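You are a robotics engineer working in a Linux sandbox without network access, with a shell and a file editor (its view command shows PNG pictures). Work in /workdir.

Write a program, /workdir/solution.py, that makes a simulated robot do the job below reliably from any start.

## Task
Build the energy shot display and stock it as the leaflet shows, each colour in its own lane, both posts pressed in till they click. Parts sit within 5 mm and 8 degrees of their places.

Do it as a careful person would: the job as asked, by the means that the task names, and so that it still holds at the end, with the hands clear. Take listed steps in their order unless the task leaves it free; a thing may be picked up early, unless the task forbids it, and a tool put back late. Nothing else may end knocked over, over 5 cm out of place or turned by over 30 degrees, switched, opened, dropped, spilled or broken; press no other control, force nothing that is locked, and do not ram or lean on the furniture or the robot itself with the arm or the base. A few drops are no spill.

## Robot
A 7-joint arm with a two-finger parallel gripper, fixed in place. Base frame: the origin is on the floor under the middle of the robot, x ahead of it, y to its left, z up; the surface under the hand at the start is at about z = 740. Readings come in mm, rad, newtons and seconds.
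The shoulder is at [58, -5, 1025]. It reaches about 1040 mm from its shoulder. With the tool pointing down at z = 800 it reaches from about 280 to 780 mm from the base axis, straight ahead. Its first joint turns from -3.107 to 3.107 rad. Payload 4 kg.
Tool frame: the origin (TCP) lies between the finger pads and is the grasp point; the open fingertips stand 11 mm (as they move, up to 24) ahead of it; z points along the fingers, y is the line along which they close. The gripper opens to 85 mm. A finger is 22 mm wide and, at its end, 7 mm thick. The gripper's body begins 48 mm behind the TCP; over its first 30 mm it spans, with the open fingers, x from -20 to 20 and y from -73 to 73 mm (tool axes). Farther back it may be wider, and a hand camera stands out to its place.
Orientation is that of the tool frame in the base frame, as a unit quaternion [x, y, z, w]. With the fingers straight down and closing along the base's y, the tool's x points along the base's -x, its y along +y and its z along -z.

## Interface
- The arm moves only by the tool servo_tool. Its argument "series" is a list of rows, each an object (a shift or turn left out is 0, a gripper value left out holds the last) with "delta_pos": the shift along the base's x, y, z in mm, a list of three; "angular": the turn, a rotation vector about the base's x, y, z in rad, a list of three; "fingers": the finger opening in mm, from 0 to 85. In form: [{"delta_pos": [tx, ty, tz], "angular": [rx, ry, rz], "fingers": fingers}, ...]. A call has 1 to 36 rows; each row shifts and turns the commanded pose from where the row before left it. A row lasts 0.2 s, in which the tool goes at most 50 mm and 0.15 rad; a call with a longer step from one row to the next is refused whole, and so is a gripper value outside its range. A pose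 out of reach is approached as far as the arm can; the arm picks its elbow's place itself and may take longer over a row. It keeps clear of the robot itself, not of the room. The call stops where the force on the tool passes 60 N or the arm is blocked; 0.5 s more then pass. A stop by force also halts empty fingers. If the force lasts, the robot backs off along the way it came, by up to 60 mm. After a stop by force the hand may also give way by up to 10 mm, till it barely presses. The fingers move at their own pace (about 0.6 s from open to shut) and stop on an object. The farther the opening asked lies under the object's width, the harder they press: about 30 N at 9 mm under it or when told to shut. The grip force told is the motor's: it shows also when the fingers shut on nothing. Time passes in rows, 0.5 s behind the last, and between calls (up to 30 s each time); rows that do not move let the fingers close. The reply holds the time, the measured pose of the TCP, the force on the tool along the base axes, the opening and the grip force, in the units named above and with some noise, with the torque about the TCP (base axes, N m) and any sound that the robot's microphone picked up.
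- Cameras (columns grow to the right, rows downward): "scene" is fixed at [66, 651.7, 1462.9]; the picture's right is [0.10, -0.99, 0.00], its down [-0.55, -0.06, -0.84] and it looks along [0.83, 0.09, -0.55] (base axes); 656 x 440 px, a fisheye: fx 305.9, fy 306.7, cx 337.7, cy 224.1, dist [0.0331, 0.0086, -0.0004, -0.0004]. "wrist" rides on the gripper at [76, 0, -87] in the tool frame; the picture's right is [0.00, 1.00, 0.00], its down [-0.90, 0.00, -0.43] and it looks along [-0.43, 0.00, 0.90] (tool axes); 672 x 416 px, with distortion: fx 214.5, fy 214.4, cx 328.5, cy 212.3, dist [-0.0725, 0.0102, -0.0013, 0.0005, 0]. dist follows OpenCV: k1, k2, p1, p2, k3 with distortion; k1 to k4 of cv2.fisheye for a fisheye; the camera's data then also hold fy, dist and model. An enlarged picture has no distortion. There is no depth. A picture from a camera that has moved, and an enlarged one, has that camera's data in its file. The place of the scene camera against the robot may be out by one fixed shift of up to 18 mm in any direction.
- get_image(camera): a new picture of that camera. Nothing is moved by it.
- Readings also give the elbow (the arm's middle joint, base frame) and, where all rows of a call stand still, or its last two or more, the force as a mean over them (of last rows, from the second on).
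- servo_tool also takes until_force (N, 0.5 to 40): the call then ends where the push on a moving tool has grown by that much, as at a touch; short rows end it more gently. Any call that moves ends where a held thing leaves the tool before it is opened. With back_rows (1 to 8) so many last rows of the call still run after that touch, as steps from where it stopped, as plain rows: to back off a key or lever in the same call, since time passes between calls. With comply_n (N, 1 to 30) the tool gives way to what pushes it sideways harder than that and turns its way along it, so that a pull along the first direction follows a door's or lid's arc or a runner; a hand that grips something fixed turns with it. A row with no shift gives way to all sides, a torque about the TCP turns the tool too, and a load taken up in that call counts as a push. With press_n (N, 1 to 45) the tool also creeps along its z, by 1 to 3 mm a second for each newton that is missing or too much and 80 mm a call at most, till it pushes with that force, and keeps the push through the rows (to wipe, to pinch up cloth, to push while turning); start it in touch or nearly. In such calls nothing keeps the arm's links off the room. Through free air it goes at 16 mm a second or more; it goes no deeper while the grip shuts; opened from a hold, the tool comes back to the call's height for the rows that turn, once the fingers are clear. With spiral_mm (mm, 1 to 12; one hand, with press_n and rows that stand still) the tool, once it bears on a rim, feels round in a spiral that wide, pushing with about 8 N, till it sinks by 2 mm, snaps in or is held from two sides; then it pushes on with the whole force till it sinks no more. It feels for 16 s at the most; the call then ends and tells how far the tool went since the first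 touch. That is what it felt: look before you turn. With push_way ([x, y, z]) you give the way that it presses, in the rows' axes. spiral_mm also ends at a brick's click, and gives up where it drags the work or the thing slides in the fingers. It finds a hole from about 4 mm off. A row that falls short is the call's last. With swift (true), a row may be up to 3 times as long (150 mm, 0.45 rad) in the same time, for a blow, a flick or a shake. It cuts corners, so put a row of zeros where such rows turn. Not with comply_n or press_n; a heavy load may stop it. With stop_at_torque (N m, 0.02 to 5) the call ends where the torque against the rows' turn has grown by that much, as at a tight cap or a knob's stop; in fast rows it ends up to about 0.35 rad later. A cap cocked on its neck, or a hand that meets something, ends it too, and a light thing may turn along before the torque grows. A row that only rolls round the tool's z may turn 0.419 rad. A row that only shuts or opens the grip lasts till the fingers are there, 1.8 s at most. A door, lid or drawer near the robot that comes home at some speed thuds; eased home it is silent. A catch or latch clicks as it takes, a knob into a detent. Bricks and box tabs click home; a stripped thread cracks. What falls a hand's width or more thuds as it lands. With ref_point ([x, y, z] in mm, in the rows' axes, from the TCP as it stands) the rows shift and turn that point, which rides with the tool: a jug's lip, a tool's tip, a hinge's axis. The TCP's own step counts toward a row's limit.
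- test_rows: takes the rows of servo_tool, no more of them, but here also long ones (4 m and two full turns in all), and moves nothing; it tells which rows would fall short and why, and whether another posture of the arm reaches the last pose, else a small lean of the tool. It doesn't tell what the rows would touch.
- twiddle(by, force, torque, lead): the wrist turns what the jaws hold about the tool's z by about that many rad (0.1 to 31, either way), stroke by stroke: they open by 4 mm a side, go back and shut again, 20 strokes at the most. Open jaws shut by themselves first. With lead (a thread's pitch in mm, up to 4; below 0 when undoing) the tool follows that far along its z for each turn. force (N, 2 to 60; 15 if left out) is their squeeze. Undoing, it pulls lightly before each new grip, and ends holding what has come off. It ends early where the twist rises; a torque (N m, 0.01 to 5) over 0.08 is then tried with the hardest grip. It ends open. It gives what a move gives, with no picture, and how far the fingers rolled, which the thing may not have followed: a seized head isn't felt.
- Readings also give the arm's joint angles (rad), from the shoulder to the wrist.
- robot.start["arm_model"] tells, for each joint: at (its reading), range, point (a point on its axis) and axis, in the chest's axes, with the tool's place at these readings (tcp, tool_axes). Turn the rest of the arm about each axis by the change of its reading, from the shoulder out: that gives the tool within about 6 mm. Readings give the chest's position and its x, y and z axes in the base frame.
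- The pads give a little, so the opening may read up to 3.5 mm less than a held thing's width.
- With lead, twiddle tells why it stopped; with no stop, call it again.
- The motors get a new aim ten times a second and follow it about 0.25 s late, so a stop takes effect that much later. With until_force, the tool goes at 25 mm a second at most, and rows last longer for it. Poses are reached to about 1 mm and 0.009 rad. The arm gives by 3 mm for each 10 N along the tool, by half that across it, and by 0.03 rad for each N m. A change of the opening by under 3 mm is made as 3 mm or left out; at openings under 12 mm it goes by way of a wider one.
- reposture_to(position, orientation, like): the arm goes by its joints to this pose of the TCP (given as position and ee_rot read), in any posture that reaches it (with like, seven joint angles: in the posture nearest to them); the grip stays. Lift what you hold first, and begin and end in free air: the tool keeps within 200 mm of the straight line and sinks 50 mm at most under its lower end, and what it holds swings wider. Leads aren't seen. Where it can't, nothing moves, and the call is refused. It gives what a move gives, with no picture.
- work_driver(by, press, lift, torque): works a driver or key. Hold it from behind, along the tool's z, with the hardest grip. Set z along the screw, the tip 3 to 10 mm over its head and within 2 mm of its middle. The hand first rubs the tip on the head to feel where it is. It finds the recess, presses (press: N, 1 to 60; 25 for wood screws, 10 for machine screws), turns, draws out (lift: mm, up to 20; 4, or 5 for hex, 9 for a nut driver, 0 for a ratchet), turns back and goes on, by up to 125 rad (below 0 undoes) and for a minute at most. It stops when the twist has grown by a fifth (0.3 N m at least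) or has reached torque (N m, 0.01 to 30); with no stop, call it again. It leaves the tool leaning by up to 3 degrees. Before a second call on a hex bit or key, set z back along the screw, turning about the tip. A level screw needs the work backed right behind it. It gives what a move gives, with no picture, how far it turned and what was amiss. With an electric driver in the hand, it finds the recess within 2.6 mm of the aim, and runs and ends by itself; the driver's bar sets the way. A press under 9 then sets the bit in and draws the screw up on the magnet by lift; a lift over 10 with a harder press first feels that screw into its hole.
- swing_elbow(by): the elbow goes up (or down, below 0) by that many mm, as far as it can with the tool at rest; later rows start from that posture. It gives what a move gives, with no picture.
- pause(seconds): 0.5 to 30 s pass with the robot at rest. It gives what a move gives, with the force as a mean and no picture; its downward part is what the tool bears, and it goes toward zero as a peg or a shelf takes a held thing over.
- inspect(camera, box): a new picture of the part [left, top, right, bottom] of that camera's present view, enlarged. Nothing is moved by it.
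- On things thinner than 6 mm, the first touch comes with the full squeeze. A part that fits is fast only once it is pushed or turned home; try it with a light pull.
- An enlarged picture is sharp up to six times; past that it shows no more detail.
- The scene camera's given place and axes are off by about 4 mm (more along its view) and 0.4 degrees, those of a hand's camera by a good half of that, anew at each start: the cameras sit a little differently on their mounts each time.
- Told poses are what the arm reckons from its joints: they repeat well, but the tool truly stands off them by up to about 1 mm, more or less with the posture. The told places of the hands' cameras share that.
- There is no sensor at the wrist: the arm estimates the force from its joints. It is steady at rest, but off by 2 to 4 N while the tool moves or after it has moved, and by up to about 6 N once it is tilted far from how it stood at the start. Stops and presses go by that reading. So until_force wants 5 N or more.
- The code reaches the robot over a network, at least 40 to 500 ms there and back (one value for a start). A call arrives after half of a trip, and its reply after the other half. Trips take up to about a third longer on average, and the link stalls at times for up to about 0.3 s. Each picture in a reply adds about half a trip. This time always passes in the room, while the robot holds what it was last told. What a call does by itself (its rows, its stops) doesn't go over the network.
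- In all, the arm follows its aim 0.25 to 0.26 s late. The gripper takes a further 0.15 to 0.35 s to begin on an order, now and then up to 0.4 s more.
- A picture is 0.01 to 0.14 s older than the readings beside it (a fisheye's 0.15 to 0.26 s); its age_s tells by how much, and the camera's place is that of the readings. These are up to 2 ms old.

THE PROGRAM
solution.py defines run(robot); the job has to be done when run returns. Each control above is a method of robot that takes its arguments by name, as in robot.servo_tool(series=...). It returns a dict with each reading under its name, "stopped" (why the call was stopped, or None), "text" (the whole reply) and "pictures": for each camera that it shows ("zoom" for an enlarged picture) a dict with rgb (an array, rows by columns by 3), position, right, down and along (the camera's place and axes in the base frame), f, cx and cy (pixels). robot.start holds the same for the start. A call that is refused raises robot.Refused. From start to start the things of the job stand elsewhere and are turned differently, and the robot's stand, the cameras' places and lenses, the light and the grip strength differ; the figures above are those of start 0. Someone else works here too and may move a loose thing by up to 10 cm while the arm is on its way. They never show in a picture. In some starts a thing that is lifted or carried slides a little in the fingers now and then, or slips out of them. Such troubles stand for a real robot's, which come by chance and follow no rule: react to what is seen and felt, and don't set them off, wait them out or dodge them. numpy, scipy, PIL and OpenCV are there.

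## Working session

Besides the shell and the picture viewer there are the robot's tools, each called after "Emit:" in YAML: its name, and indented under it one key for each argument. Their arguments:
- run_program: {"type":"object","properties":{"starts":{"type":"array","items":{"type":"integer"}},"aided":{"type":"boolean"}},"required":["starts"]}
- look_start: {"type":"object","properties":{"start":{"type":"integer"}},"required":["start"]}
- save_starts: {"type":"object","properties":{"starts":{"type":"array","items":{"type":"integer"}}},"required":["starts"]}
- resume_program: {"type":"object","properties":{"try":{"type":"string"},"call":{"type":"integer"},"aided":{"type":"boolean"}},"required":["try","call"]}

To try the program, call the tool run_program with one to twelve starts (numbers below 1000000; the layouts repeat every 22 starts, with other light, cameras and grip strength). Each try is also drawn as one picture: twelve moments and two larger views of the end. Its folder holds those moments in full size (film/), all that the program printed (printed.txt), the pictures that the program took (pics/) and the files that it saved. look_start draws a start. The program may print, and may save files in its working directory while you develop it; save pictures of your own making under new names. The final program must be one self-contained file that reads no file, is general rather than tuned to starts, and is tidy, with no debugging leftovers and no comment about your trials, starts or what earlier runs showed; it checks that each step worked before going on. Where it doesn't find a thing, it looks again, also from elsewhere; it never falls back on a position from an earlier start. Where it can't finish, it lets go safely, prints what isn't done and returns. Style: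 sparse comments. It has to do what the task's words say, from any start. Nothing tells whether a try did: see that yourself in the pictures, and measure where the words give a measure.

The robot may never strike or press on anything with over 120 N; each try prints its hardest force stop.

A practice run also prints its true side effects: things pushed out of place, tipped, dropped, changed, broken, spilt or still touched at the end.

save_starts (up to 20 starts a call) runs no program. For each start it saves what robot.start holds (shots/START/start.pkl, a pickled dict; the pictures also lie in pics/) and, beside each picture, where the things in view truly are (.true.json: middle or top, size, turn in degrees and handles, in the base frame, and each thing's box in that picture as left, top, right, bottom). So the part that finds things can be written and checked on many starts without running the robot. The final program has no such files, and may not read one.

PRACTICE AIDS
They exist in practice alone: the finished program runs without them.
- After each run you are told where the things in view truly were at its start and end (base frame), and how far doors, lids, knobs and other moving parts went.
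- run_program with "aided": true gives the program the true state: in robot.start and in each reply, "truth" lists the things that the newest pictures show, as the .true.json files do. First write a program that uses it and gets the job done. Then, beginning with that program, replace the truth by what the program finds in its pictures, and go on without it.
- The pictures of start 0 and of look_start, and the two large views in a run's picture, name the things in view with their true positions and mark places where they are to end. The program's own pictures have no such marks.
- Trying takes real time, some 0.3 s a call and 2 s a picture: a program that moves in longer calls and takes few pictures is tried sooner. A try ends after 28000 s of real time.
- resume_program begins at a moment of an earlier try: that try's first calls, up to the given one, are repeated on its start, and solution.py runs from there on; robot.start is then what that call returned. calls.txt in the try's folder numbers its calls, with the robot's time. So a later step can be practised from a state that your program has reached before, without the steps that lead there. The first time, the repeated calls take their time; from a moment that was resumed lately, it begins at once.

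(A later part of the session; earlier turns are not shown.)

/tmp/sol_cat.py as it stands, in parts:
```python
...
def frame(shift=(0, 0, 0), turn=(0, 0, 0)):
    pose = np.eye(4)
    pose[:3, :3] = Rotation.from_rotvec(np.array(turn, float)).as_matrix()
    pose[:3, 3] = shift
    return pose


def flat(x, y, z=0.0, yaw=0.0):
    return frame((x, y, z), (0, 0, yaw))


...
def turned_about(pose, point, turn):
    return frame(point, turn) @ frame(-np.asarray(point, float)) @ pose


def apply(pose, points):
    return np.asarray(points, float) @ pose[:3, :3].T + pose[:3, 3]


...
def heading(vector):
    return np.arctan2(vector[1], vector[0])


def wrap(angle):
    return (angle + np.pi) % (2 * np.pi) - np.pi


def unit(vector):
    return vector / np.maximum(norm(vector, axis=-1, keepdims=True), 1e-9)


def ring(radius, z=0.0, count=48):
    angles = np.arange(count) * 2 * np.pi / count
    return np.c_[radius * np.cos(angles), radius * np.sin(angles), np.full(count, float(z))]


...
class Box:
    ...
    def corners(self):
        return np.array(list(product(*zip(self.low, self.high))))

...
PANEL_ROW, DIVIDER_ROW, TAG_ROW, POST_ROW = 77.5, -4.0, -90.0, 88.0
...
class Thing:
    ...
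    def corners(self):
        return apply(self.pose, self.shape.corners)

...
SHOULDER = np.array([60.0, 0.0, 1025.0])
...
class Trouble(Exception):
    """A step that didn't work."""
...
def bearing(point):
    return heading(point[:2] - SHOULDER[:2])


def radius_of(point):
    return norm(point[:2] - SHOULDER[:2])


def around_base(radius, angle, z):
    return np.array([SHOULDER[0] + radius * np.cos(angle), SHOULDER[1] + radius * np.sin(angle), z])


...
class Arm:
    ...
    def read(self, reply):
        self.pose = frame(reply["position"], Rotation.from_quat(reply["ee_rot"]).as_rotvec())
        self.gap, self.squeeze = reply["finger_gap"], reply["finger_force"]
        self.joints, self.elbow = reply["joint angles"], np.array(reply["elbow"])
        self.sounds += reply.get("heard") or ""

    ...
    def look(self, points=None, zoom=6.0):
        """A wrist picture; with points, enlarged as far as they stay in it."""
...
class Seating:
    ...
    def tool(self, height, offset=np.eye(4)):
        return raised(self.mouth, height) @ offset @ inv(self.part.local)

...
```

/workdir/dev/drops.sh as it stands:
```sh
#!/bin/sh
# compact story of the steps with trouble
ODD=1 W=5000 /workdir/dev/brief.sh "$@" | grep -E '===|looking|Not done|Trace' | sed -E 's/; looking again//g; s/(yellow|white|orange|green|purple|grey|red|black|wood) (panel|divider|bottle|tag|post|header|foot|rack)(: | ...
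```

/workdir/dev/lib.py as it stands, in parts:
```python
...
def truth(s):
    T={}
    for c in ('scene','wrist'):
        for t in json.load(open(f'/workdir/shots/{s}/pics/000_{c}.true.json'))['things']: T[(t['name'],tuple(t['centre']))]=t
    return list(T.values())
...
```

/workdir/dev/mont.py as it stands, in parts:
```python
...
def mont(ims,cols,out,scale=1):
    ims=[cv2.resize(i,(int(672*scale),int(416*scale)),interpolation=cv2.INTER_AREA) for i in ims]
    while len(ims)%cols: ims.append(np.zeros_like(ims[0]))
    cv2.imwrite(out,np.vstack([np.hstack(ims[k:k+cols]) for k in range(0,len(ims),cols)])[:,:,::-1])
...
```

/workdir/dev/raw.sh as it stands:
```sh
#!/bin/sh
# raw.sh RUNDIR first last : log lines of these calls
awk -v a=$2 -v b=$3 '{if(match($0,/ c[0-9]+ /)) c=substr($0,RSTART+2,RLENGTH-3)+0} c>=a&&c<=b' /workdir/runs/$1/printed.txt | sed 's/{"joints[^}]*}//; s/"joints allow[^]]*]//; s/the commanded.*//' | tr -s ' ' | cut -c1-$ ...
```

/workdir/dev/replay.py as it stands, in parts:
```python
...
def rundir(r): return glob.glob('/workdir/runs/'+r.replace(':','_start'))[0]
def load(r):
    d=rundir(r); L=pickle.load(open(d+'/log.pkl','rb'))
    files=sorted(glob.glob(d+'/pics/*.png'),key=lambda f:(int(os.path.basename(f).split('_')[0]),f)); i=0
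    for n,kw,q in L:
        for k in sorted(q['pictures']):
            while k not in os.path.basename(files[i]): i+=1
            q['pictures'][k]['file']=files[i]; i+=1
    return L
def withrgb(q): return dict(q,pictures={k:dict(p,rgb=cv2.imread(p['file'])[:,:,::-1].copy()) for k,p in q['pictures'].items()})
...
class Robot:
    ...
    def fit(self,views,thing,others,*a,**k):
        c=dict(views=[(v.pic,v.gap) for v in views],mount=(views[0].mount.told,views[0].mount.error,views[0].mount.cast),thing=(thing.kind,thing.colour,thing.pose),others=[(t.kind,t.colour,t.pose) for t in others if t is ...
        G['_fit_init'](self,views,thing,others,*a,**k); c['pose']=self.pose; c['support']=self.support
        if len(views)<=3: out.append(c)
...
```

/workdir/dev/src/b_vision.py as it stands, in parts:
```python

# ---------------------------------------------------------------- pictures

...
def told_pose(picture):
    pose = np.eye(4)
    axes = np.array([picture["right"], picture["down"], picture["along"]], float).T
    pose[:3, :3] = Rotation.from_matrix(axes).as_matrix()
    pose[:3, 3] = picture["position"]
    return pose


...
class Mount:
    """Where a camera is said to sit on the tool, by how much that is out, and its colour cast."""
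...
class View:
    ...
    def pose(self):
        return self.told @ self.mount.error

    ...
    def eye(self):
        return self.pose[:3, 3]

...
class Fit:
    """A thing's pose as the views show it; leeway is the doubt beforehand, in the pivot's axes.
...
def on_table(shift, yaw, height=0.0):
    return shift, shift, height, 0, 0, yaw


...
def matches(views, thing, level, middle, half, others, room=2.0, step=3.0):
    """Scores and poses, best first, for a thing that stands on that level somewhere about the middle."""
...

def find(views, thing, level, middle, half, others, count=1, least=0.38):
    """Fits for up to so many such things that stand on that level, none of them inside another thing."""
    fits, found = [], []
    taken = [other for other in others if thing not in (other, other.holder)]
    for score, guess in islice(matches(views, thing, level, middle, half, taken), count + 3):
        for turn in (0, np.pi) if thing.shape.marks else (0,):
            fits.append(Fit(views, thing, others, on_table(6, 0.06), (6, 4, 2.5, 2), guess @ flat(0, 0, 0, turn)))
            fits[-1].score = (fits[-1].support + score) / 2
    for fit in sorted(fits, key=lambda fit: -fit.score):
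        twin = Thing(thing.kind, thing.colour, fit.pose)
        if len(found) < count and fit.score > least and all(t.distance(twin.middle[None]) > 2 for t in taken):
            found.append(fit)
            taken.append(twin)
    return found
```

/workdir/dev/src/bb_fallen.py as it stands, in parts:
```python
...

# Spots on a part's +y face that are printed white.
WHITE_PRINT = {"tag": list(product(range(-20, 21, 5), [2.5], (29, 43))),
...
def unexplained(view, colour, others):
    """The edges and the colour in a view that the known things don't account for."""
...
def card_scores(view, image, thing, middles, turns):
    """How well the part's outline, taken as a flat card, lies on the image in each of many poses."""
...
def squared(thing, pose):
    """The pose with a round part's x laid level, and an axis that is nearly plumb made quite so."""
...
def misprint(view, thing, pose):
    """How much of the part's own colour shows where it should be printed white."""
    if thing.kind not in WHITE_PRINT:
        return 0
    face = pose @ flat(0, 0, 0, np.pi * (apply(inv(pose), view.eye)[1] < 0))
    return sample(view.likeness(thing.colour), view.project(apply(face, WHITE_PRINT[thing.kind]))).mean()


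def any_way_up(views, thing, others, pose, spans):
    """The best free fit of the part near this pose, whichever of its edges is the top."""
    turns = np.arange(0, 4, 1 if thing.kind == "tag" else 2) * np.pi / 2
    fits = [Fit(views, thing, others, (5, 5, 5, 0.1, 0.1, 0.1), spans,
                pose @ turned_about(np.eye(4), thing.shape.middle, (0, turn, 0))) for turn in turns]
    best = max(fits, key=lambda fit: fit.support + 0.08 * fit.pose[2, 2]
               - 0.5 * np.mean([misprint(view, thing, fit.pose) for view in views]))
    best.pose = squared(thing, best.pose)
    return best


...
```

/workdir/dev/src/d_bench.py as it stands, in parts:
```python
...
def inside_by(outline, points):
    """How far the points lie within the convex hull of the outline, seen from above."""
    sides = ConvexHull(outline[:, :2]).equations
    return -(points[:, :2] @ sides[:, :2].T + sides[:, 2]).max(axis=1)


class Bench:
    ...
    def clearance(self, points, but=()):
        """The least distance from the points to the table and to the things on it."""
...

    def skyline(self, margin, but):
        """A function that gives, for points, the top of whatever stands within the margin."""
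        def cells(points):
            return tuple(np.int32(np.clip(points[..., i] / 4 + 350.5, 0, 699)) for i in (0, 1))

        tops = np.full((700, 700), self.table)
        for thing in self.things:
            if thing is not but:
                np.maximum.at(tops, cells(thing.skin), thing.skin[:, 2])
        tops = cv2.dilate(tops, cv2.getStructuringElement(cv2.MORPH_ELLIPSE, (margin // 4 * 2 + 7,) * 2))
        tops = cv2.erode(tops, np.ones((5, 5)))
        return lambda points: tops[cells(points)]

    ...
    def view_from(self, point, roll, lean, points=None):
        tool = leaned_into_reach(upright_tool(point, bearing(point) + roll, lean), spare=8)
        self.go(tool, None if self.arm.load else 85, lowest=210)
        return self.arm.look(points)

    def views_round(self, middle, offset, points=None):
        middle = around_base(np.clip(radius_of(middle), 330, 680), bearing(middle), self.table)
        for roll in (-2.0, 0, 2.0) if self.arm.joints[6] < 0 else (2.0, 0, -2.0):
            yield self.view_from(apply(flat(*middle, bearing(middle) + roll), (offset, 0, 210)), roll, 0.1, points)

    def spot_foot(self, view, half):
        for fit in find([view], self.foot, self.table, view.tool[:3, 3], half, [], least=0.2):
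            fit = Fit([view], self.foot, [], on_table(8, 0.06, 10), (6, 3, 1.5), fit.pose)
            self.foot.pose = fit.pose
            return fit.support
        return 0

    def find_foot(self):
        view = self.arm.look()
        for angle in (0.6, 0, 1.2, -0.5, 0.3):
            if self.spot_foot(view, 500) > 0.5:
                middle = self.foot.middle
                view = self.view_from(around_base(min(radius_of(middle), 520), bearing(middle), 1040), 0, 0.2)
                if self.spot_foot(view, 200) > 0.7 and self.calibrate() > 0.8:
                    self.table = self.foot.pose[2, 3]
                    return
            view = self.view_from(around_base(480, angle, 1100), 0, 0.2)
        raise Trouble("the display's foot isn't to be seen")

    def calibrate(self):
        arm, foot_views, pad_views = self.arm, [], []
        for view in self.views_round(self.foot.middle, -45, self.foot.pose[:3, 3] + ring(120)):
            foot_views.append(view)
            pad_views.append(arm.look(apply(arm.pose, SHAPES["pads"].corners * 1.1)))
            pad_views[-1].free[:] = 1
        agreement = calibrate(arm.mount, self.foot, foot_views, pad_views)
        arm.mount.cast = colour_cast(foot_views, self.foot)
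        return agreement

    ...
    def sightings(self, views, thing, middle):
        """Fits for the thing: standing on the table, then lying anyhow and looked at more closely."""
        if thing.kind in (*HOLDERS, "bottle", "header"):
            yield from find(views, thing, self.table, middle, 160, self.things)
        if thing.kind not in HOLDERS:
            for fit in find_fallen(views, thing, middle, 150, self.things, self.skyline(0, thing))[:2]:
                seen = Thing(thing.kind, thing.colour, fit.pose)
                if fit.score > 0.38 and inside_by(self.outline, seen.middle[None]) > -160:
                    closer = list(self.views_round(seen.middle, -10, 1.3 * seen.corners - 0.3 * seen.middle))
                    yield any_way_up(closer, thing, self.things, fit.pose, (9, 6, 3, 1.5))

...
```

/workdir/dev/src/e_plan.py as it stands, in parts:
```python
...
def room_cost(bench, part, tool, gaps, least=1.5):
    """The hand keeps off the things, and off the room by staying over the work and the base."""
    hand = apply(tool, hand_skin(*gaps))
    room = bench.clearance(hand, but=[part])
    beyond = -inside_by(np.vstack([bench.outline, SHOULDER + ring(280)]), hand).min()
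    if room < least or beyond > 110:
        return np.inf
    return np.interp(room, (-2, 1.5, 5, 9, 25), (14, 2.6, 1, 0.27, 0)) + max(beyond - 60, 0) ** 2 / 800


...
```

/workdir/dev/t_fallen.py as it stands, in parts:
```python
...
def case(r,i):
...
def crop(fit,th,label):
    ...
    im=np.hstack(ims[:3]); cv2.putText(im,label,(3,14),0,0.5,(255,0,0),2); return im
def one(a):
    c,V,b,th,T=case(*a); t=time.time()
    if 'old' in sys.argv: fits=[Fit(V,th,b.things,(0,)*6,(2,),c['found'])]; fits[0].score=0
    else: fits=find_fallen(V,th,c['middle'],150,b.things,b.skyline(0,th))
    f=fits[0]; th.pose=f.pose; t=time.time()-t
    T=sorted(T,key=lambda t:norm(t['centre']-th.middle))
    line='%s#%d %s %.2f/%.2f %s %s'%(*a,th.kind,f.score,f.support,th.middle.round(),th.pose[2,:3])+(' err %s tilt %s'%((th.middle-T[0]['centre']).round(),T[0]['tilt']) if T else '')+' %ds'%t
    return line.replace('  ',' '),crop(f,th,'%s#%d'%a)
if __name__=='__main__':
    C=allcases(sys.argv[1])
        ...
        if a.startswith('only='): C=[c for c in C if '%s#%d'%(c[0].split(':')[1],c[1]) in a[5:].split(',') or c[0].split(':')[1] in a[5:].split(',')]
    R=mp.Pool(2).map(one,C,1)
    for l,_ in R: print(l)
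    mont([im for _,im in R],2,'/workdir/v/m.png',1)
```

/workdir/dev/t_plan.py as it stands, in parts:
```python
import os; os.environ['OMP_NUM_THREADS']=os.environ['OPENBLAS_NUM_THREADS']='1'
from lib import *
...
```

```bash
cd /workdir/dev && python3 - <<'E'
p='src/b_vision.py'; s=open(p).read()
s=s.replace('''def find(views, thing,''','''def either_way(thing, pose):
    """The pose and, for a holder, its half turns about its outline and about its openings."""
    return [pose] + [pose @ flat(0, y, 0, np.pi) for y in (0, 2 * DIVIDER_ROW) if thing.shape.marks]


def find(views, thing,''')
s=s.replace('''    for score, guess in islice(matches(views, thing, level, middle, half, taken), count + 3):
        for turn in (0, np.pi) if thing.shape.marks else (0,):
            fits.append(Fit(views, thing, others, on_table(6, 0.06), (6, 4, 2.5, 2), guess @ flat(0, 0, 0, turn)))
''','''    for score, match in islice(matches(views, thing, level, middle, half, taken), count + 3):
        for guess in either_way(thing, match):
            fits.append(Fit(views, thing, others, on_table(6, 0.06), (6, 4, 2.5, 2), guess))
''')
open(p,'w').write(s)
p='src/d_bench.py'; s=open(p).read()
a=s.index('    def spot_foot'); b=s.index('    def calibrate')
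s=s[:a]+'''    def spot_foot(self, view, half):
        fits = [Fit([view], self.foot, [], on_table(8, 0.06, 10), (6, 3, 1.5), guess)
                for rough in find([view], self.foot, self.table, view.tool[:3, 3], half, [], least=0.2)
                for guess in either_way(self.foot, rough.pose)]
        fits = [fit for fit in fits if fit.support > 0.5]
        if fits:
            self.foot.pose = max(fits, key=lambda fit: fit.support).pose
        return bool(fits)

    def find_foot(self):
        view = self.arm.look()
        for angle in (0.6, 0, 1.2, -0.5, 0.3):
            if self.spot_foot(view, 500):
                middle = self.foot.middle
                view = self.view_from(around_base(min(radius_of(middle), 520), bearing(middle), 1040), 0, 0.2)
                if self.spot_foot(view, 200) and self.calibrate() > 0.8:
                    self.table = self.foot.pose[2, 3]
                    return
            view = self.view_from(around_base(480, angle, 1100), 0, 0.2)
        raise Trouble("the display's foot isn't to be seen")

'''+s[b:]
open(p,'w').write(s)
E
cat > t_flip.py <<'E'
import os; os.environ['OMP_NUM_THREADS']=os.environ['OPENBLAS_NUM_THREADS']='1'
import replay,multiprocessing as mp
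from lib import *
cv2.setNumThreads(1)
def one(d):
    r=os.path.basename(d).replace('_start',':'); L=replay.load(r); q=L[0][2]
    m=Mount(inv(frame(q['position'],Rotation.from_quat(q['ee_rot']).as_rotvec()))@told_pose(q['pictures']['wrist']))
    P=[(n,list(replay.withrgb(q)['pictures'].values())[0]) for n,k,q in L[1:24] if q['pictures']][:8]
    V=[View(p,m,85) for n,p in P]
    b=Bench(None); out=r
    for v,h in zip(V[:2],(500,200)):
        ok=b.spot_foot(v,h)
        s=[Fit([v],b.foot,[],on_table(8,.06,10),(6,3,1.5),g).support for g in either_way(b.foot,b.foot.pose)]
        out+=' %d/%d'%(100*s[0],100*max(s[1:]))
    for v in V[3::2]: v.free[:]=1
    P0=b.foot.pose
    for g in either_way(b.foot,P0)[::2]:
        b.foot.pose=g; m.error=np.eye(4); a=calibrate(m,b.foot,V[2::2],V[3::2]); out+=' c%d'%(100*a)
        out+=',%d'%(100*Fit(V[2::2],b.foot,[],on_table(1,.01),(2,1.5)).support)
    T=[t for t in truth(int(r[4:])%22) if 'foot' in t['name']][0]
    return out+(' WRONG' if abs(wrap(heading(P0[:,0])-np.radians(T['yaw'])))>0.2 else '')
print('; '.join(mp.Pool(2).map(one,sorted(glob.glob('/workdir/runs/01[3-8]_*')),1)))
E
time python3 t_flip.py
```

```text
013:10 100/80 96/76 c95,87 c90,71; 013:13 99/71 95/79 c97,92 c93,81; 013:14 99/70 95/77 c95,91 c92,78; 013:15 99/81 93/76 c96,88 c91,76; 013:17 94/67 99/80 c96,89 c92,77; 013:19 95/74 96/78 c96,86 c90,74; 013:6 90/67 95/78 c96,88 c90,29; 013:7 99/79 94/77 c93,83 c88,71; 013:8 99/78 96/79 c96,91 c91,75; 013:9 97/67 97/73 c96,89 c90,70; 014:12 99/77 95/77 c90,77 c88,62; 014:15 98/80 94/78 c96,89 c91,76; 015:16 96/65 99/75 c97,91 c92,73; 015:2 100/75 97/77 c96,90 c91,77; 015:6 90/67 96/77 c96,88 c90,29; 015:7 99/79 93/76 c94,82 c88,71; 016:16 96/65 98/74 c96,90 c92,73; 016:17 94/67 98/80 c96,90 c92,75; 016:18 98/77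 98/79 c95,90 c90,76; 016:8 99/78 96/78 c96,92 c91,77; 017:10 100/80 96/77 c95,86 c90,73; 017:13 99/71 95/78 c97,93 c93,81; 017:3 98/78 98/79 c94,88 c88,74; 017:9 97/67 97/72 c96,89 c91,70; 018:13 99/71 94/78 c97,93 c92,81; 018:3 98/78 98/79 c93,88 c89,75; 018:9 97/67 98/72 c95,90 c90,70
real	2m21.862s
user	4m28.462s
sys	0m1.851s
```

```bash
cd /workdir && for a in "018_start3 930 937" "018_start9 657 662" "018_start13 626 631"; do W=210 dev/raw.sh $a | grep -v ' f[0-9]' | grep 'c[0-9]' | head -8; echo; done; cd dev; python3 t_fallen.py 018 only=3#10,3#11,3#12,9#9,9#10,13#7,13#8,13#9,13#10,13#11,13#0,3#9 | cut -c1-120
```

```text
 c931 2268s servo 1 [600.0, -73.3, 940.7] F [-1.0, 0.0, -1.5] g 85.1 0.1 
 c932 2274s servo 21 [569.7, -88.5, 940.2] F [0.5, -0.7, 1.1] g 85.1 0.1 
 c934 2283s swing 0 {'by': 300} [569.6, -88.6, 940.3] F [0.2, -0.5, -0.1] g 85.1 0.0 {'out of reach, approached as far as the arm can': 'row 1'}
 c935 2284s servo 1 [569.5, -88.4, 939.9] F [0.3, -0.5, -0.2] g 85.1 0.0 
 c936 2286s servo 9 [663.0, -127.5, 947.1] F [-7.5, 4.2, -0.1] g 83.5 0.1 stopped in row 8: the arm was blocked (hand on something outside) 
 REVIEW c937 black foot
 c937 2288s servo 1 [662.6, -127.1, 948.5] F [-7.4, 4.2, 0.8] g 84.0 0.1 

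 c657 1516s servo 1 [615.0, -10.5, 948.3] F [2.5, -0.4, -1.9] g 85.3 0.0 
 c658 1520s servo 21 [585.9, -27.9, 949.1] F [2.0, -0.6, -1.0] g 85.3 0.1 
 c660 1527s servo 1 [585.9, -27.9, 949.1] F [2.0, -0.7, -1.0] g 85.3 0.2 
 c661 1530s servo 9 [692.1, -112.2, 953.5] F [-5.7, 3.2, -2.0] g 84.4 0.0 stopped in row 9: the arm was blocked (hand on something outside) 
 REVIEW c662 black foot
 c662 1531s servo 1 [691.9, -111.7, 954.0] F [-5.2, 3.3, -1.7] g 84.4 0.0 

 c626 1490s servo 1 [592.8, -372.2, 956.8] F [0.0, -1.4, 0.5] g 85.1 0.1 
 c627 1496s servo 21 [558.2, -371.1, 956.9] F [-1.0, 1.2, -0.2] g 85.1 0.2 
 c629 1502s servo 1 [558.1, -371.2, 957.0] F [-1.0, 1.1, -0.2] g 85.1 0.1 
 c630 1504s servo 8 [512.9, -410.0, 969.5] F [0.3, 7.4, 1.9] g 84.4 0.0 stopped in row 8: the arm was blocked (hand on something outside) 
 REVIEW c631 black foot
 c631 1506s servo 1 [513.4, -409.4, 970.4] F [0.1, 5.4, 4.0] g 84.7 0.1 

018:13#0 panel 0.50/0.49 [602. 472. 797.] [ 0.01 -0.42 0.91] err [19. -3. 4.] tilt 3 7s
018:13#7 post 0.44/0.51 [ 553. -116. 730.] [0.  1.  0.06] 6s
018:13#8 post 0.48/0.61 [ 551. -118. 754.] [-0. 1. 0.] 6s
018:13#9 post 0.33/0.45 [ 595. -122. 810.] [0.  0.81 0.59] 5s
018:13#10 post 0.47/0.63 [ 559. -113. 754.] [-0. 1. -0.] 5s
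018:13#11 post 0.45/0.51 [ 504. -480. 748.] [ 0. 1. -0.] 6s
018:3#9 tag 0.44/0.49 [158. 453. 779.] [-0.18 -0.22 0.96] err [4. 1. 3.] tilt 1 7s
018:3#10 post 0.47/0.60 [603. 202. 738.] [-0. 1. -0.] 5s
018:3#11 post 0.41/0.55 [541. 358. 735.] [0. 1. 0.] 6s
018:3#12 post 0.45/0.54 [ 715. -172. 733.] [-0. 1. 0.] 6s
018:9#9 post 0.51/0.64 [558. 225. 721.] [ 0. 1. -0.] 6s
018:9#10 post 0.43/0.51 [ 733. -161. 742.] [ 0. 1. -0.] 6s
```

View /workdir/v/m.png

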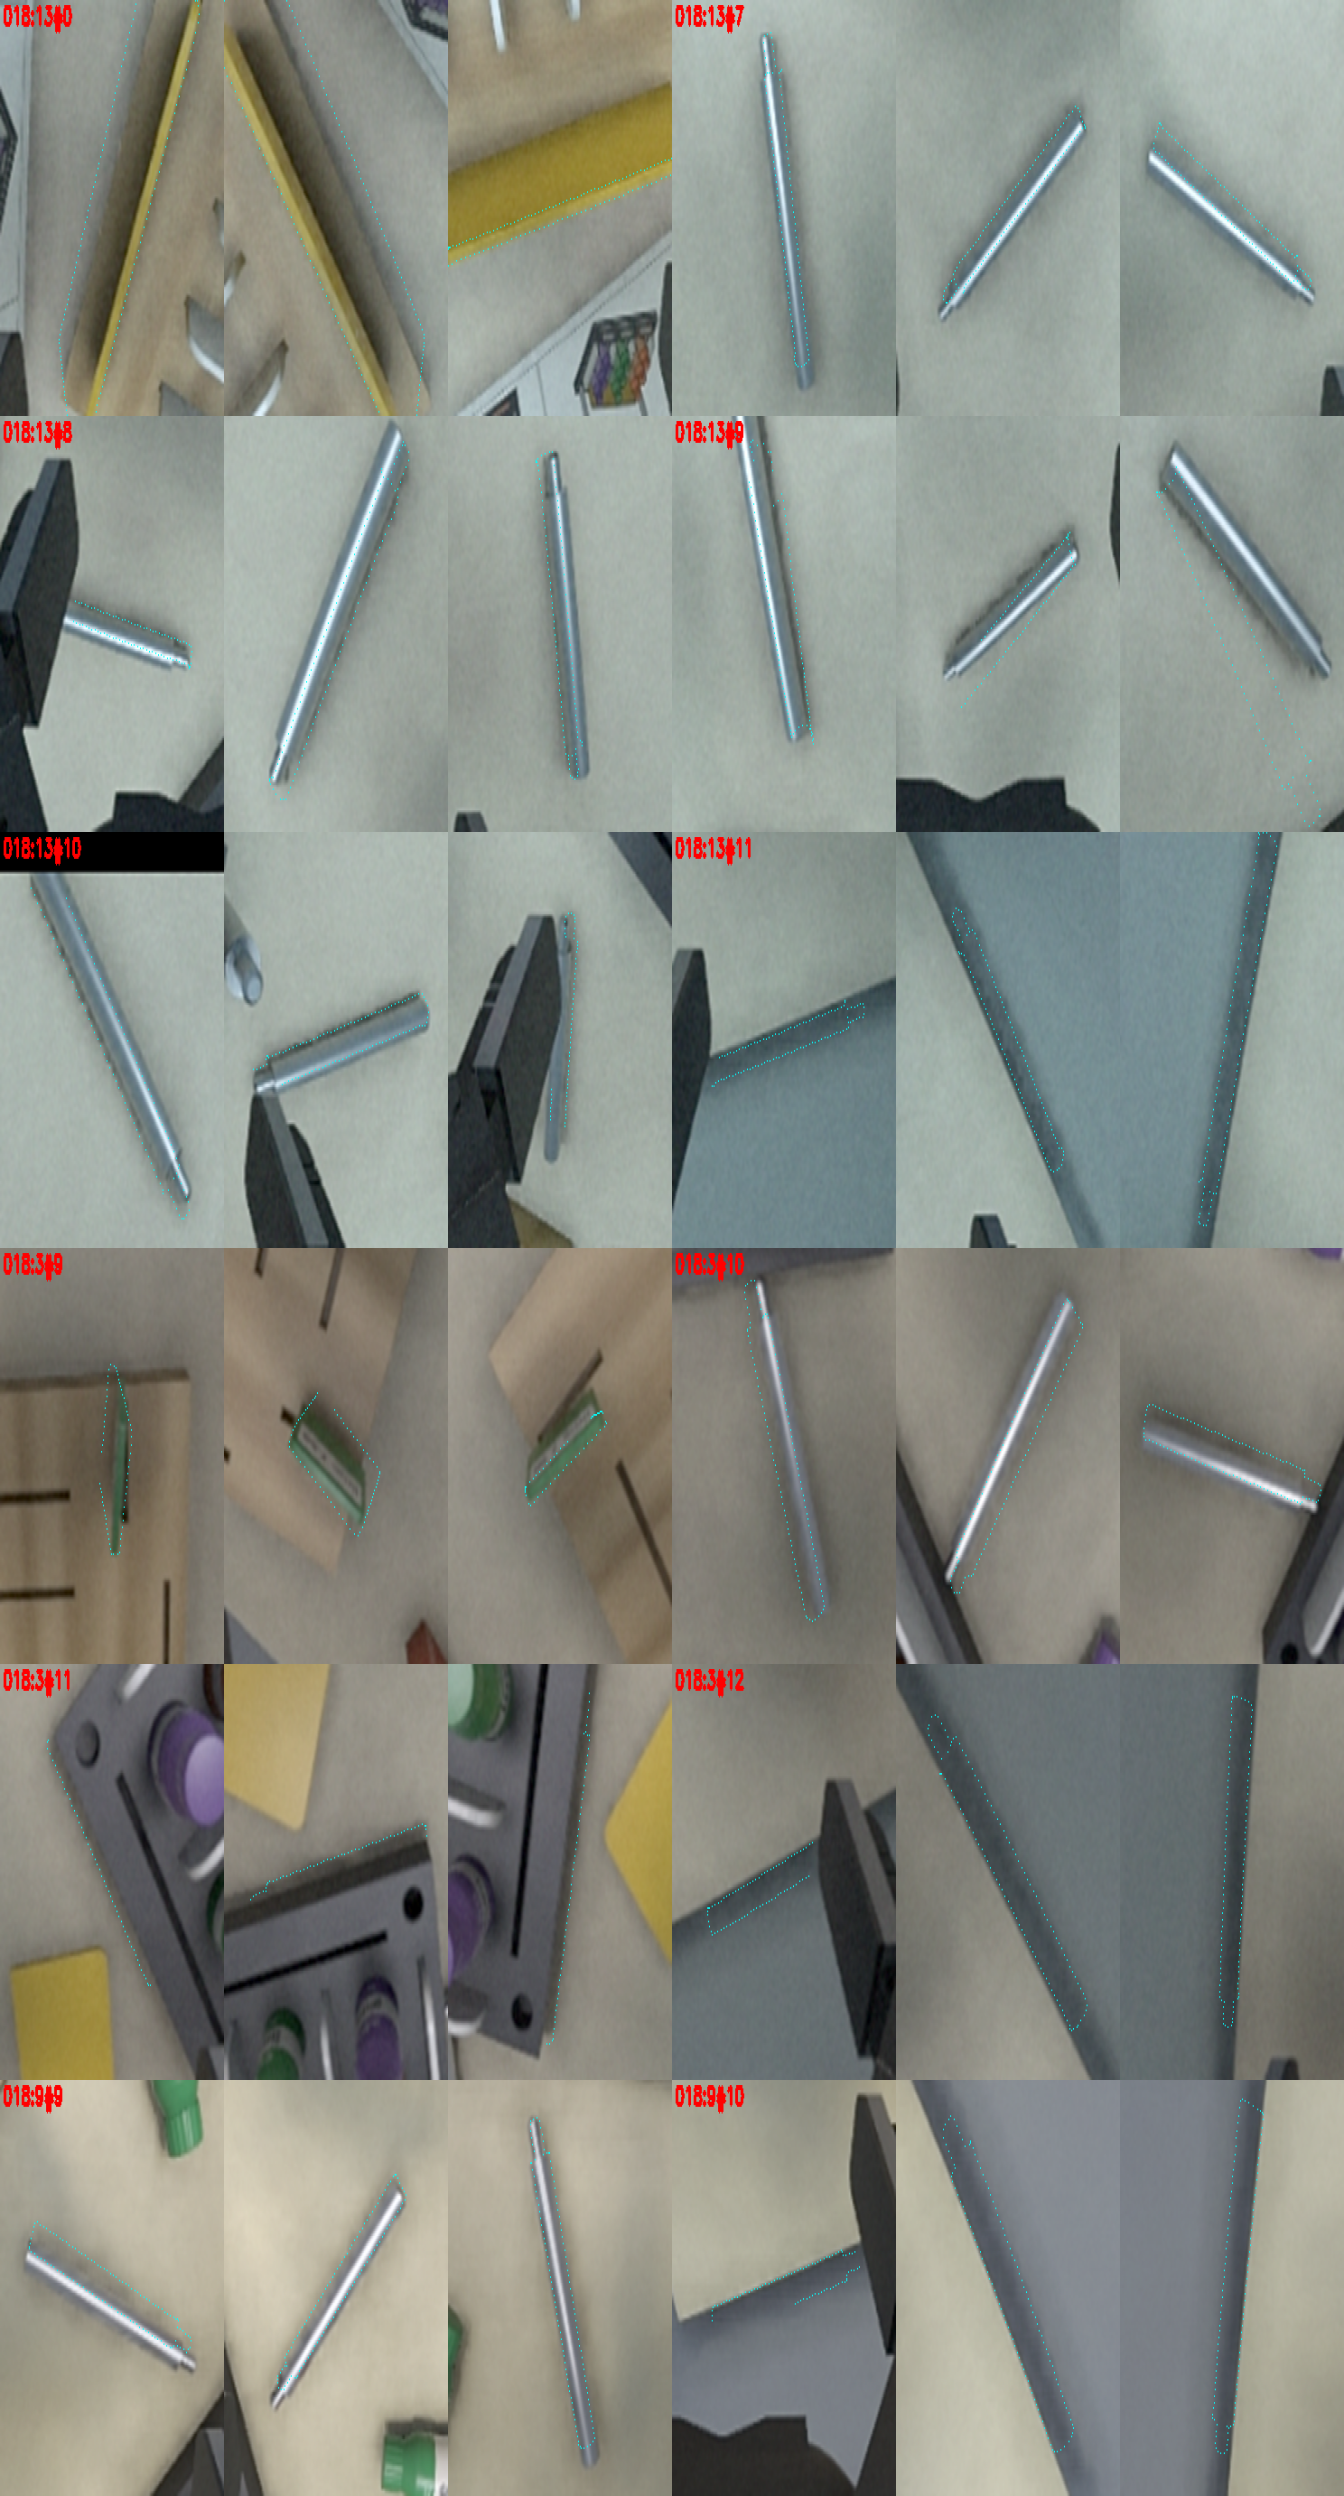

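```bash
cd /workdir/dev; python3 - <<'E'
p='src/bb_fallen.py'; s=open(p).read()
a=s.index('def any_way_up')
s=s[:a]+'''def any_way_up(views, thing, others, pose, leeway, spans):
    """The best fit of the part near this pose, whichever of its edges is the top."""
    turns = np.arange(0, 4, 1 if thing.kind == "tag" else 2) * np.pi / 2
    fits = [Fit(views, thing, others, leeway, spans, pose @ turned_about(np.eye(4), thing.shape.middle, (0, turn, 0)))
            for turn in turns]
    best = max(fits, key=lambda fit: fit.support + 0.08 * fit.pose[2, 2]
               - 0.5 * np.mean([misprint(view, thing, fit.pose) for view in views]))
    best.pose, best.leeway = squared(thing, best.pose), leeway
    return best


def random_rests(random, way, thing, middle, half, ground, count=40000):
    """Middles and turns of the part at rest on what lies below, or sunk in a slot."""
    tilts = np.tile((0, 0 if way == "upright" else np.pi / 2), (count, 1))
    if way == "aslant":
        tilts += random.normal(size=(count, 2)) * random.choice((0.03, 0.25, 0.7), (count, 2))
    turns = Rotation.from_euler("ZYX", np.c_[random.uniform(0, 2 * np.pi, count), tilts]).as_matrix()
    middles = (middle + random.uniform(-half, half, (count, 3))) * (1, 1, 0)
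    ends = Box(-thing.shape.size / 2, thing.shape.size / 2).corners()
    body = middles[:, None] + np.vstack([ends, 0.4 * ends]) @ turns.transpose(0, 2, 1)
    lifts = np.sort(ground(body) - body[..., 2], axis=1)
    middles[:, 2] = lifts[np.arange(count), random.choice((-1, -1, -2, -4), count)]
    if way == "upright":
        middles[:, 2] = np.maximum(middles[:, 2] - random.choice((0, 0, 15, 22), count), middles[:, 2].min())
    return middles, turns


def fittest(random, score_at, thing, middles, turns, free):
    """Scores and poses, best first, after rounds of trial from coarse to fine."""
    shift = np.array([1, 1, free])
    swing = np.maximum(np.abs(turns[0, 2]), free) / np.maximum(norm(thing.shape.size * (1 - np.eye(3)), axis=1) / 3, 20)
    for blur in np.geomspace(5, 1, 12):
        scores = score_at(blur, middles, turns)
        # The best pose in each small cell lives on, so that several places stay in the running.
        order = np.argsort(-scores)
        best = order[np.sort(np.unique(middles[order] // (6 + 4 * blur), axis=0, return_index=True)[1])[:60]]
        kept = scores[best], middles[best], turns[best]
        shifts, swings = random.normal(size=(2, 80, len(best), 3)) * blur * np.linspace(0, 1.5, 80)[:, None, None]
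        middles = (kept[1] + shift * shifts).reshape(-1, 3)
        turns = np.tile(kept[2], (80, 1, 1)) @ Rotation.from_rotvec((swing * swings).reshape(-1, 3)).as_matrix()
    return [(score, frame(place, Rotation.from_matrix(turn).as_rotvec()) @ frame(-thing.shape.middle))
            for score, place, turn in zip(*kept)]


def find_fallen(views, thing, middle, half, others, ground):
    """Fits for a part that may lie any way; ground gives the height of what lies under points."""
    def score_at(blur, middles, turns):
        weights = np.float32([blur, blur, blur ** 0.5])
        return np.mean([card_scores(view, cv2.GaussianBlur(image, (0, 0), blur) * weights, thing, middles, turns)
                        for view, image in zip(views, images)], axis=0)

    others = [other for other in others if other is not thing]
    images = [unexplained(view, thing.colour, others) for view in views]
    random, fits = np.random.default_rng(0), []
    for way, leeway in FALLS.items():
        rests, places = random_rests(random, way, thing, middle, half, ground), []
        for score, pose in fittest(random, score_at, thing, *rests, way == "aslant"):
            place = apply(pose, thing.shape.middle)
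            if len(places) < 4 and sum(norm(place - other) < 45 for other in places) < 2:
                places.append(place)
                fits.append(any_way_up(views, thing, others, pose, leeway, (8, 5, 3, 2)))
                fits[-1].score = (fits[-1].support + score) / 2 - 0.06 * (way == "aslant")
    return sorted(fits, key=lambda fit: -fit.score)
'''
s=s.replace('''# Spots on a part''','''# The ways in which a part may come to rest, and how loosely each fixes its pose.
FALLS = {"upright": (5, 5, 1, 0.02, 0.02, 0.1), "flat": on_table(5, 0.1), "aslant": (5, 5, 5, 0.1, 0.1, 0.1)}
# Spots on a part''')
open(p,'w').write(s)
p='src/d_bench.py'; s=open(p).read()
s=s.replace("self.things, fit.pose, (9, 6, 3, 1.5))","self.things, fit.pose, fit.leeway, (9, 6, 3, 1.5))")
s=s.replace('''        middle = around_base(np.clip(radius_of(middle), 330, 680), bearing(middle), self.table)
''','''        middle = around_base(np.clip(radius_of(middle), 330, 680), bearing(middle), self.table)
        while self.outline is not None and self.beyond(middle[None]) > -65:
            middle += 5 * unit((self.outline.mean(axis=0) - middle) * (1, 1, 0))
''')
s=s.replace('''    def skyline(self''','''    def beyond(self, points):
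        """How far the points stand out over the work and the robot's base, where the room is unknown."""
        return -inside_by(np.vstack([self.outline, SHOULDER + ring(280)]), points).min()

    def skyline(self''')
open(p,'w').write(s)
p='src/e_plan.py'; s=open(p).read()
s=s.replace('''    """The hand keeps off the things, and off the room by staying over the work and the base."""
''','').replace('''    room = bench.clearance(hand, but=[part])
    beyond = -inside_by(np.vstack([bench.outline, SHOULDER + ring(280)]), hand).min()
''','''    room, beyond = bench.clearance(hand, but=[part]), bench.beyond(hand)
''')
open(p,'w').write(s)

p='t_fallen.py'; s=open(p).read()
a=s.index('def one(a)'); b=s.index("if __name__")
s=s[:a]+'''def closer(r,c,m):
    L=replay.load(r); k=c['calls'][-1][0]; P=[(n,q) for n,_,q in L[k+1:k+16] if q['pictures']][:3]
    return [View(list(replay.withrgb(q)['pictures'].values())[0],m,85) for n,q in P] if int(r[:3])>=18 else []
def one(a):
    c,V,b,th,T=case(*a); t=time.time()
    fits=find_fallen(V,th,c['middle'],150,b.things,b.skyline(0,th))
    f=fits[0]; th.pose=f.pose; t=time.time()-t; line='%s#%d %s %s %d/%d'%(a[0][1:],a[1],th.kind[:3],'FUA'[min(int(f.leeway[2]),2)],100*f.score,100*f.support)
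    C=closer(a[0],c,V[0].mount)
    if C and f.score>0.38 and norm(apply(c['found'],th.shape.middle)-th.middle)<30:
        g=any_way_up(C,th,b.things,f.pose,f.leeway,(9,6,3,1.5)); line+='>%d'%(100*g.support); th.pose=g.pose
    T=sorted(T,key=lambda t:norm(t['centre']-th.middle))
    line+=' z%d'%(th.middle[2]-b.table+.5)+(' e%d t%d/%d'%(norm(th.middle-T[0]['centre']),np.degrees(np.arccos(th.pose[2,2].clip(-1,1))),T[0]['tilt']) if T else ' %d,%d'%tuple(th.middle[:2]))
    return line,crop(f,th,'%s#%d'%a)
'''+s[b:]
s=s.replace("for l,_ in R: print(l)","print('; '.join(l for l,_ in R))").replace("    mont([im for _,im in R],2,'/workdir/v/m.png',1)","    ims=[cv2.resize(im,(558,186)) for _,im in R][:12]; ims+=[ims[0]*0]*(len(ims)%2); cv2.imwrite('/workdir/v/m.png',np.vstack([np.hstack(ims[i:i+2]) for i in range(0,len(ims),2)])[...,::-1])")
s=s.replace("    R=mp.Pool","        if a.startswith('kind='): C=[c for c in C if pickle.load(open(replay.rundir(c[0])+'/fallen.pkl','rb'))[c[1]]['thing'][0] in a[5:].split(',')]\n    R=mp.Pool")
open(p,'w').write(s)
E
time python3 t_fallen.py '01[58]'
```

```text
15:2#0 pan A 74/86 z68 e2 t0/0; 15:2#1 div F 88/94 z3 e2 t90/90; 15:2#2 div A 77/94 z6 e2 t86/89; 15:2#3 div F 43/58 z3 e372 t90/89; 15:2#4 bot F 19/24 z17 450,-103; 15:2#5 tag F 53/55 z23 e8 t90/115; 15:2#6 tag F 79/78 z3 e1 t90/90; 15:2#7 tag F 86/89 z23 e2 t90/90; 15:2#8 tag F 81/83 z3 e2 t90/90; 15:2#9 tag F 70/67 z23 e2 t90/90; 15:2#10 pos U 44/77 z79 567,-21; 15:2#11 pos F 42/57 z36 499,205; 15:6#0 pan F 68/84 z31 e0 t90/90; 15:6#1 hea A 82/92 z24 e1 t0/0; 15:6#2 bot U 53/65 z46 437,33; 15:6#3 pan F 75/78 z3 e0 t90/90; 15:6#4 pan A 92/94 z29 e1 t90/90; 15:6#5 pan F 86/81 z3 e0 t90/90; 15:6#6 div F 102/98 z3 e0 t90/90; 15:6#7 div A 71/96 z27 e0 t93/92; 15:6#8 div F 84/90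 z3 e1 t90/90; 15:6#9 bot F 84/85 z17 395,-38; 15:6#10 bot U 59/67 z46 441,37; 15:6#11 tag F 51/59 z31 e0 t90/90; 15:6#12 tag A 58/54 z12 e2 t79/78; 15:6#13 tag F 65/65 z23 e1 t90/90; 15:6#14 pos U 46/82 z80 610,-361; 15:6#15 pos A 41/64 z32 580,-73; 15:6#16 hea A 76/84 z15 e1 t89/90; 15:7#0 hea F 48/43 z39 e20 t90/0; 15:7#1 pan A 85/95 z20 e1 t119/117; 15:7#2 div A 72/95 z21 e0 t57/58; 15:7#3 div A 87/98 z29 e0 t75/78; 15:7#4 div F 99/99 z3 e0 t90/90; 15:7#5 div F 72/94 z3 e1 t90/90; 15:7#6 bot U 66/79 z46 e1 t0/0; 15:7#7 bot F 85/88 z17 399,-284; 15:7#8 tag F 42/55 z21 e4 t90/90; 15:7#9 tag F 29/35 z3 e451 t90/90; 15:7#10 tag A 61/55 z10 e3 t101/94; 15:7#11 tag F 82/77 z23 e0 t90/90; 18:13#0 pan U 62/91>92 z46 e1 t0/3; 18:13#1 pan A 38/39>20 z19 e50 t38/3; 18:13#2 pan U 38/38>88 z46 e1 t0/3; 18:13#3 pan F 23/25 z60 e74 t90/3; 18:13#4 pan U 76/95 z46 e0 t0/3; 18:13#5 bot F 67/78>62 z17 e1 t90/90; 18:13#6 tag F 81/82>81 z23 e0 t90/90; 18:13#7 pos F 46/57>32 z8 558,-116; 18:13#8 pos A 46/68>40 z6 555,-115; 18:13#9 pos F 33/52 z8 993,-155; 18:13#10 pos F 45/62>32 z8 559,-116; 18:13#11 pos A 39/52>59 z2 504,-482; 18:13#12 hea A 82/91>98 z25 e0 t99/100; 18:3#0 pan A 72/91>90 z46 e0 t0/0; 18:3#1 pan F 91/85>68 z3 e0 t90/90; 18:3#2 pan A 87/91>91 z23 e1 t100/99; 18:3#3 pan F 94/87>92 z3 e1 t90/90; 18:3#4 bot F 76/83>51 z17 e0 t90/90; 18:3#5 bot A 59/86>57 z18 e0 t89/90; 18:3#6 bot F 83/91>70 z17 e0 t90/90; 18:3#7 bot A 60/85>53 z49 e1 t9/10; 18:3#8 bot F 72/88>61 z17 644,381; 18:3#9 tag U 56/79>65 z46 e0 t0/1; 18:3#10 pos F 45/55>27 z8 606,209; 18:3#11 pos F 45/64 z8 608,210; 18:3#12 pos A 37/53 z3 714,-171; 18:3#13 hea A 57/46>86 z32 e0 t10/11; 18:9#0 pan A 66/83>86 z46 e0 t0/0; 18:9#1 bot F 81/92>72 z17 e0 t90/90; 18:9#2 bot U 63/84>87 z76 449,318; 18:9#3 bot F 60/83 z17 e0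 t90/90; 18:9#4 bot F 60/90>84 z17 e1 t90/90; 18:9#5 bot A 19/32 z6 e490 t76/90; 18:9#6 bot F 20/22 z27 e298 t90/90; 18:9#7 bot F 67/90>65 z17 e0 t90/90; 18:9#8 tag F 63/71>85 z23 e0 t90/90; 18:9#9 pos F 61/84>69 z8 559,226; 18:9#10 pos F 40/47>35 z8 733,-157; 18:9#11 hea U 19/17 z25 e937 t0/90; 18:9#12 hea F 21/28 z11 e874 t90/90; 18:9#13 hea U 19/8 z25 e1038 t0/90; 18:9#14 hea F 19/22 z24 e1069 t90/90; 18:9#15 hea A 26/34 z4 e1066 t3/90
real	8m2.462s
user	15m14.003s
sys	0m29.859s
```

```bash
cd /workdir/dev && cat > /tmp/h.py <<'E'
import sys; sys.path.insert(0,'/workdir/dev')
from t_fallen import *
ims=[]
for r,i in (('018:13',7),('018:3',10),('018:9',9)):
    c,V,b,th,T=case(r,i); C=closer(r,c,V[0].mount)
    v=C[1]; g=cv2.GaussianBlur(v.rgb,(0,0),1)/v.mount.cast+5
    q=np.log(g[...,2]/g[...,:2].mean(2)); print(np.percentile(q,[5,50,99]))
    ims+=[np.uint8(255*(v.rgb/255)**0.7),np.uint8(np.dstack([np.clip(128+q*500,0,255)]*3))]
mont(ims,2,'/workdir/v/m.png',0.6)
E
python3 /tmp/h.py
```

```text
[-0.14 -0.12  0.1 ]
[-0.17 -0.15  0.45]
[-0.21 -0.17  0.13]
```

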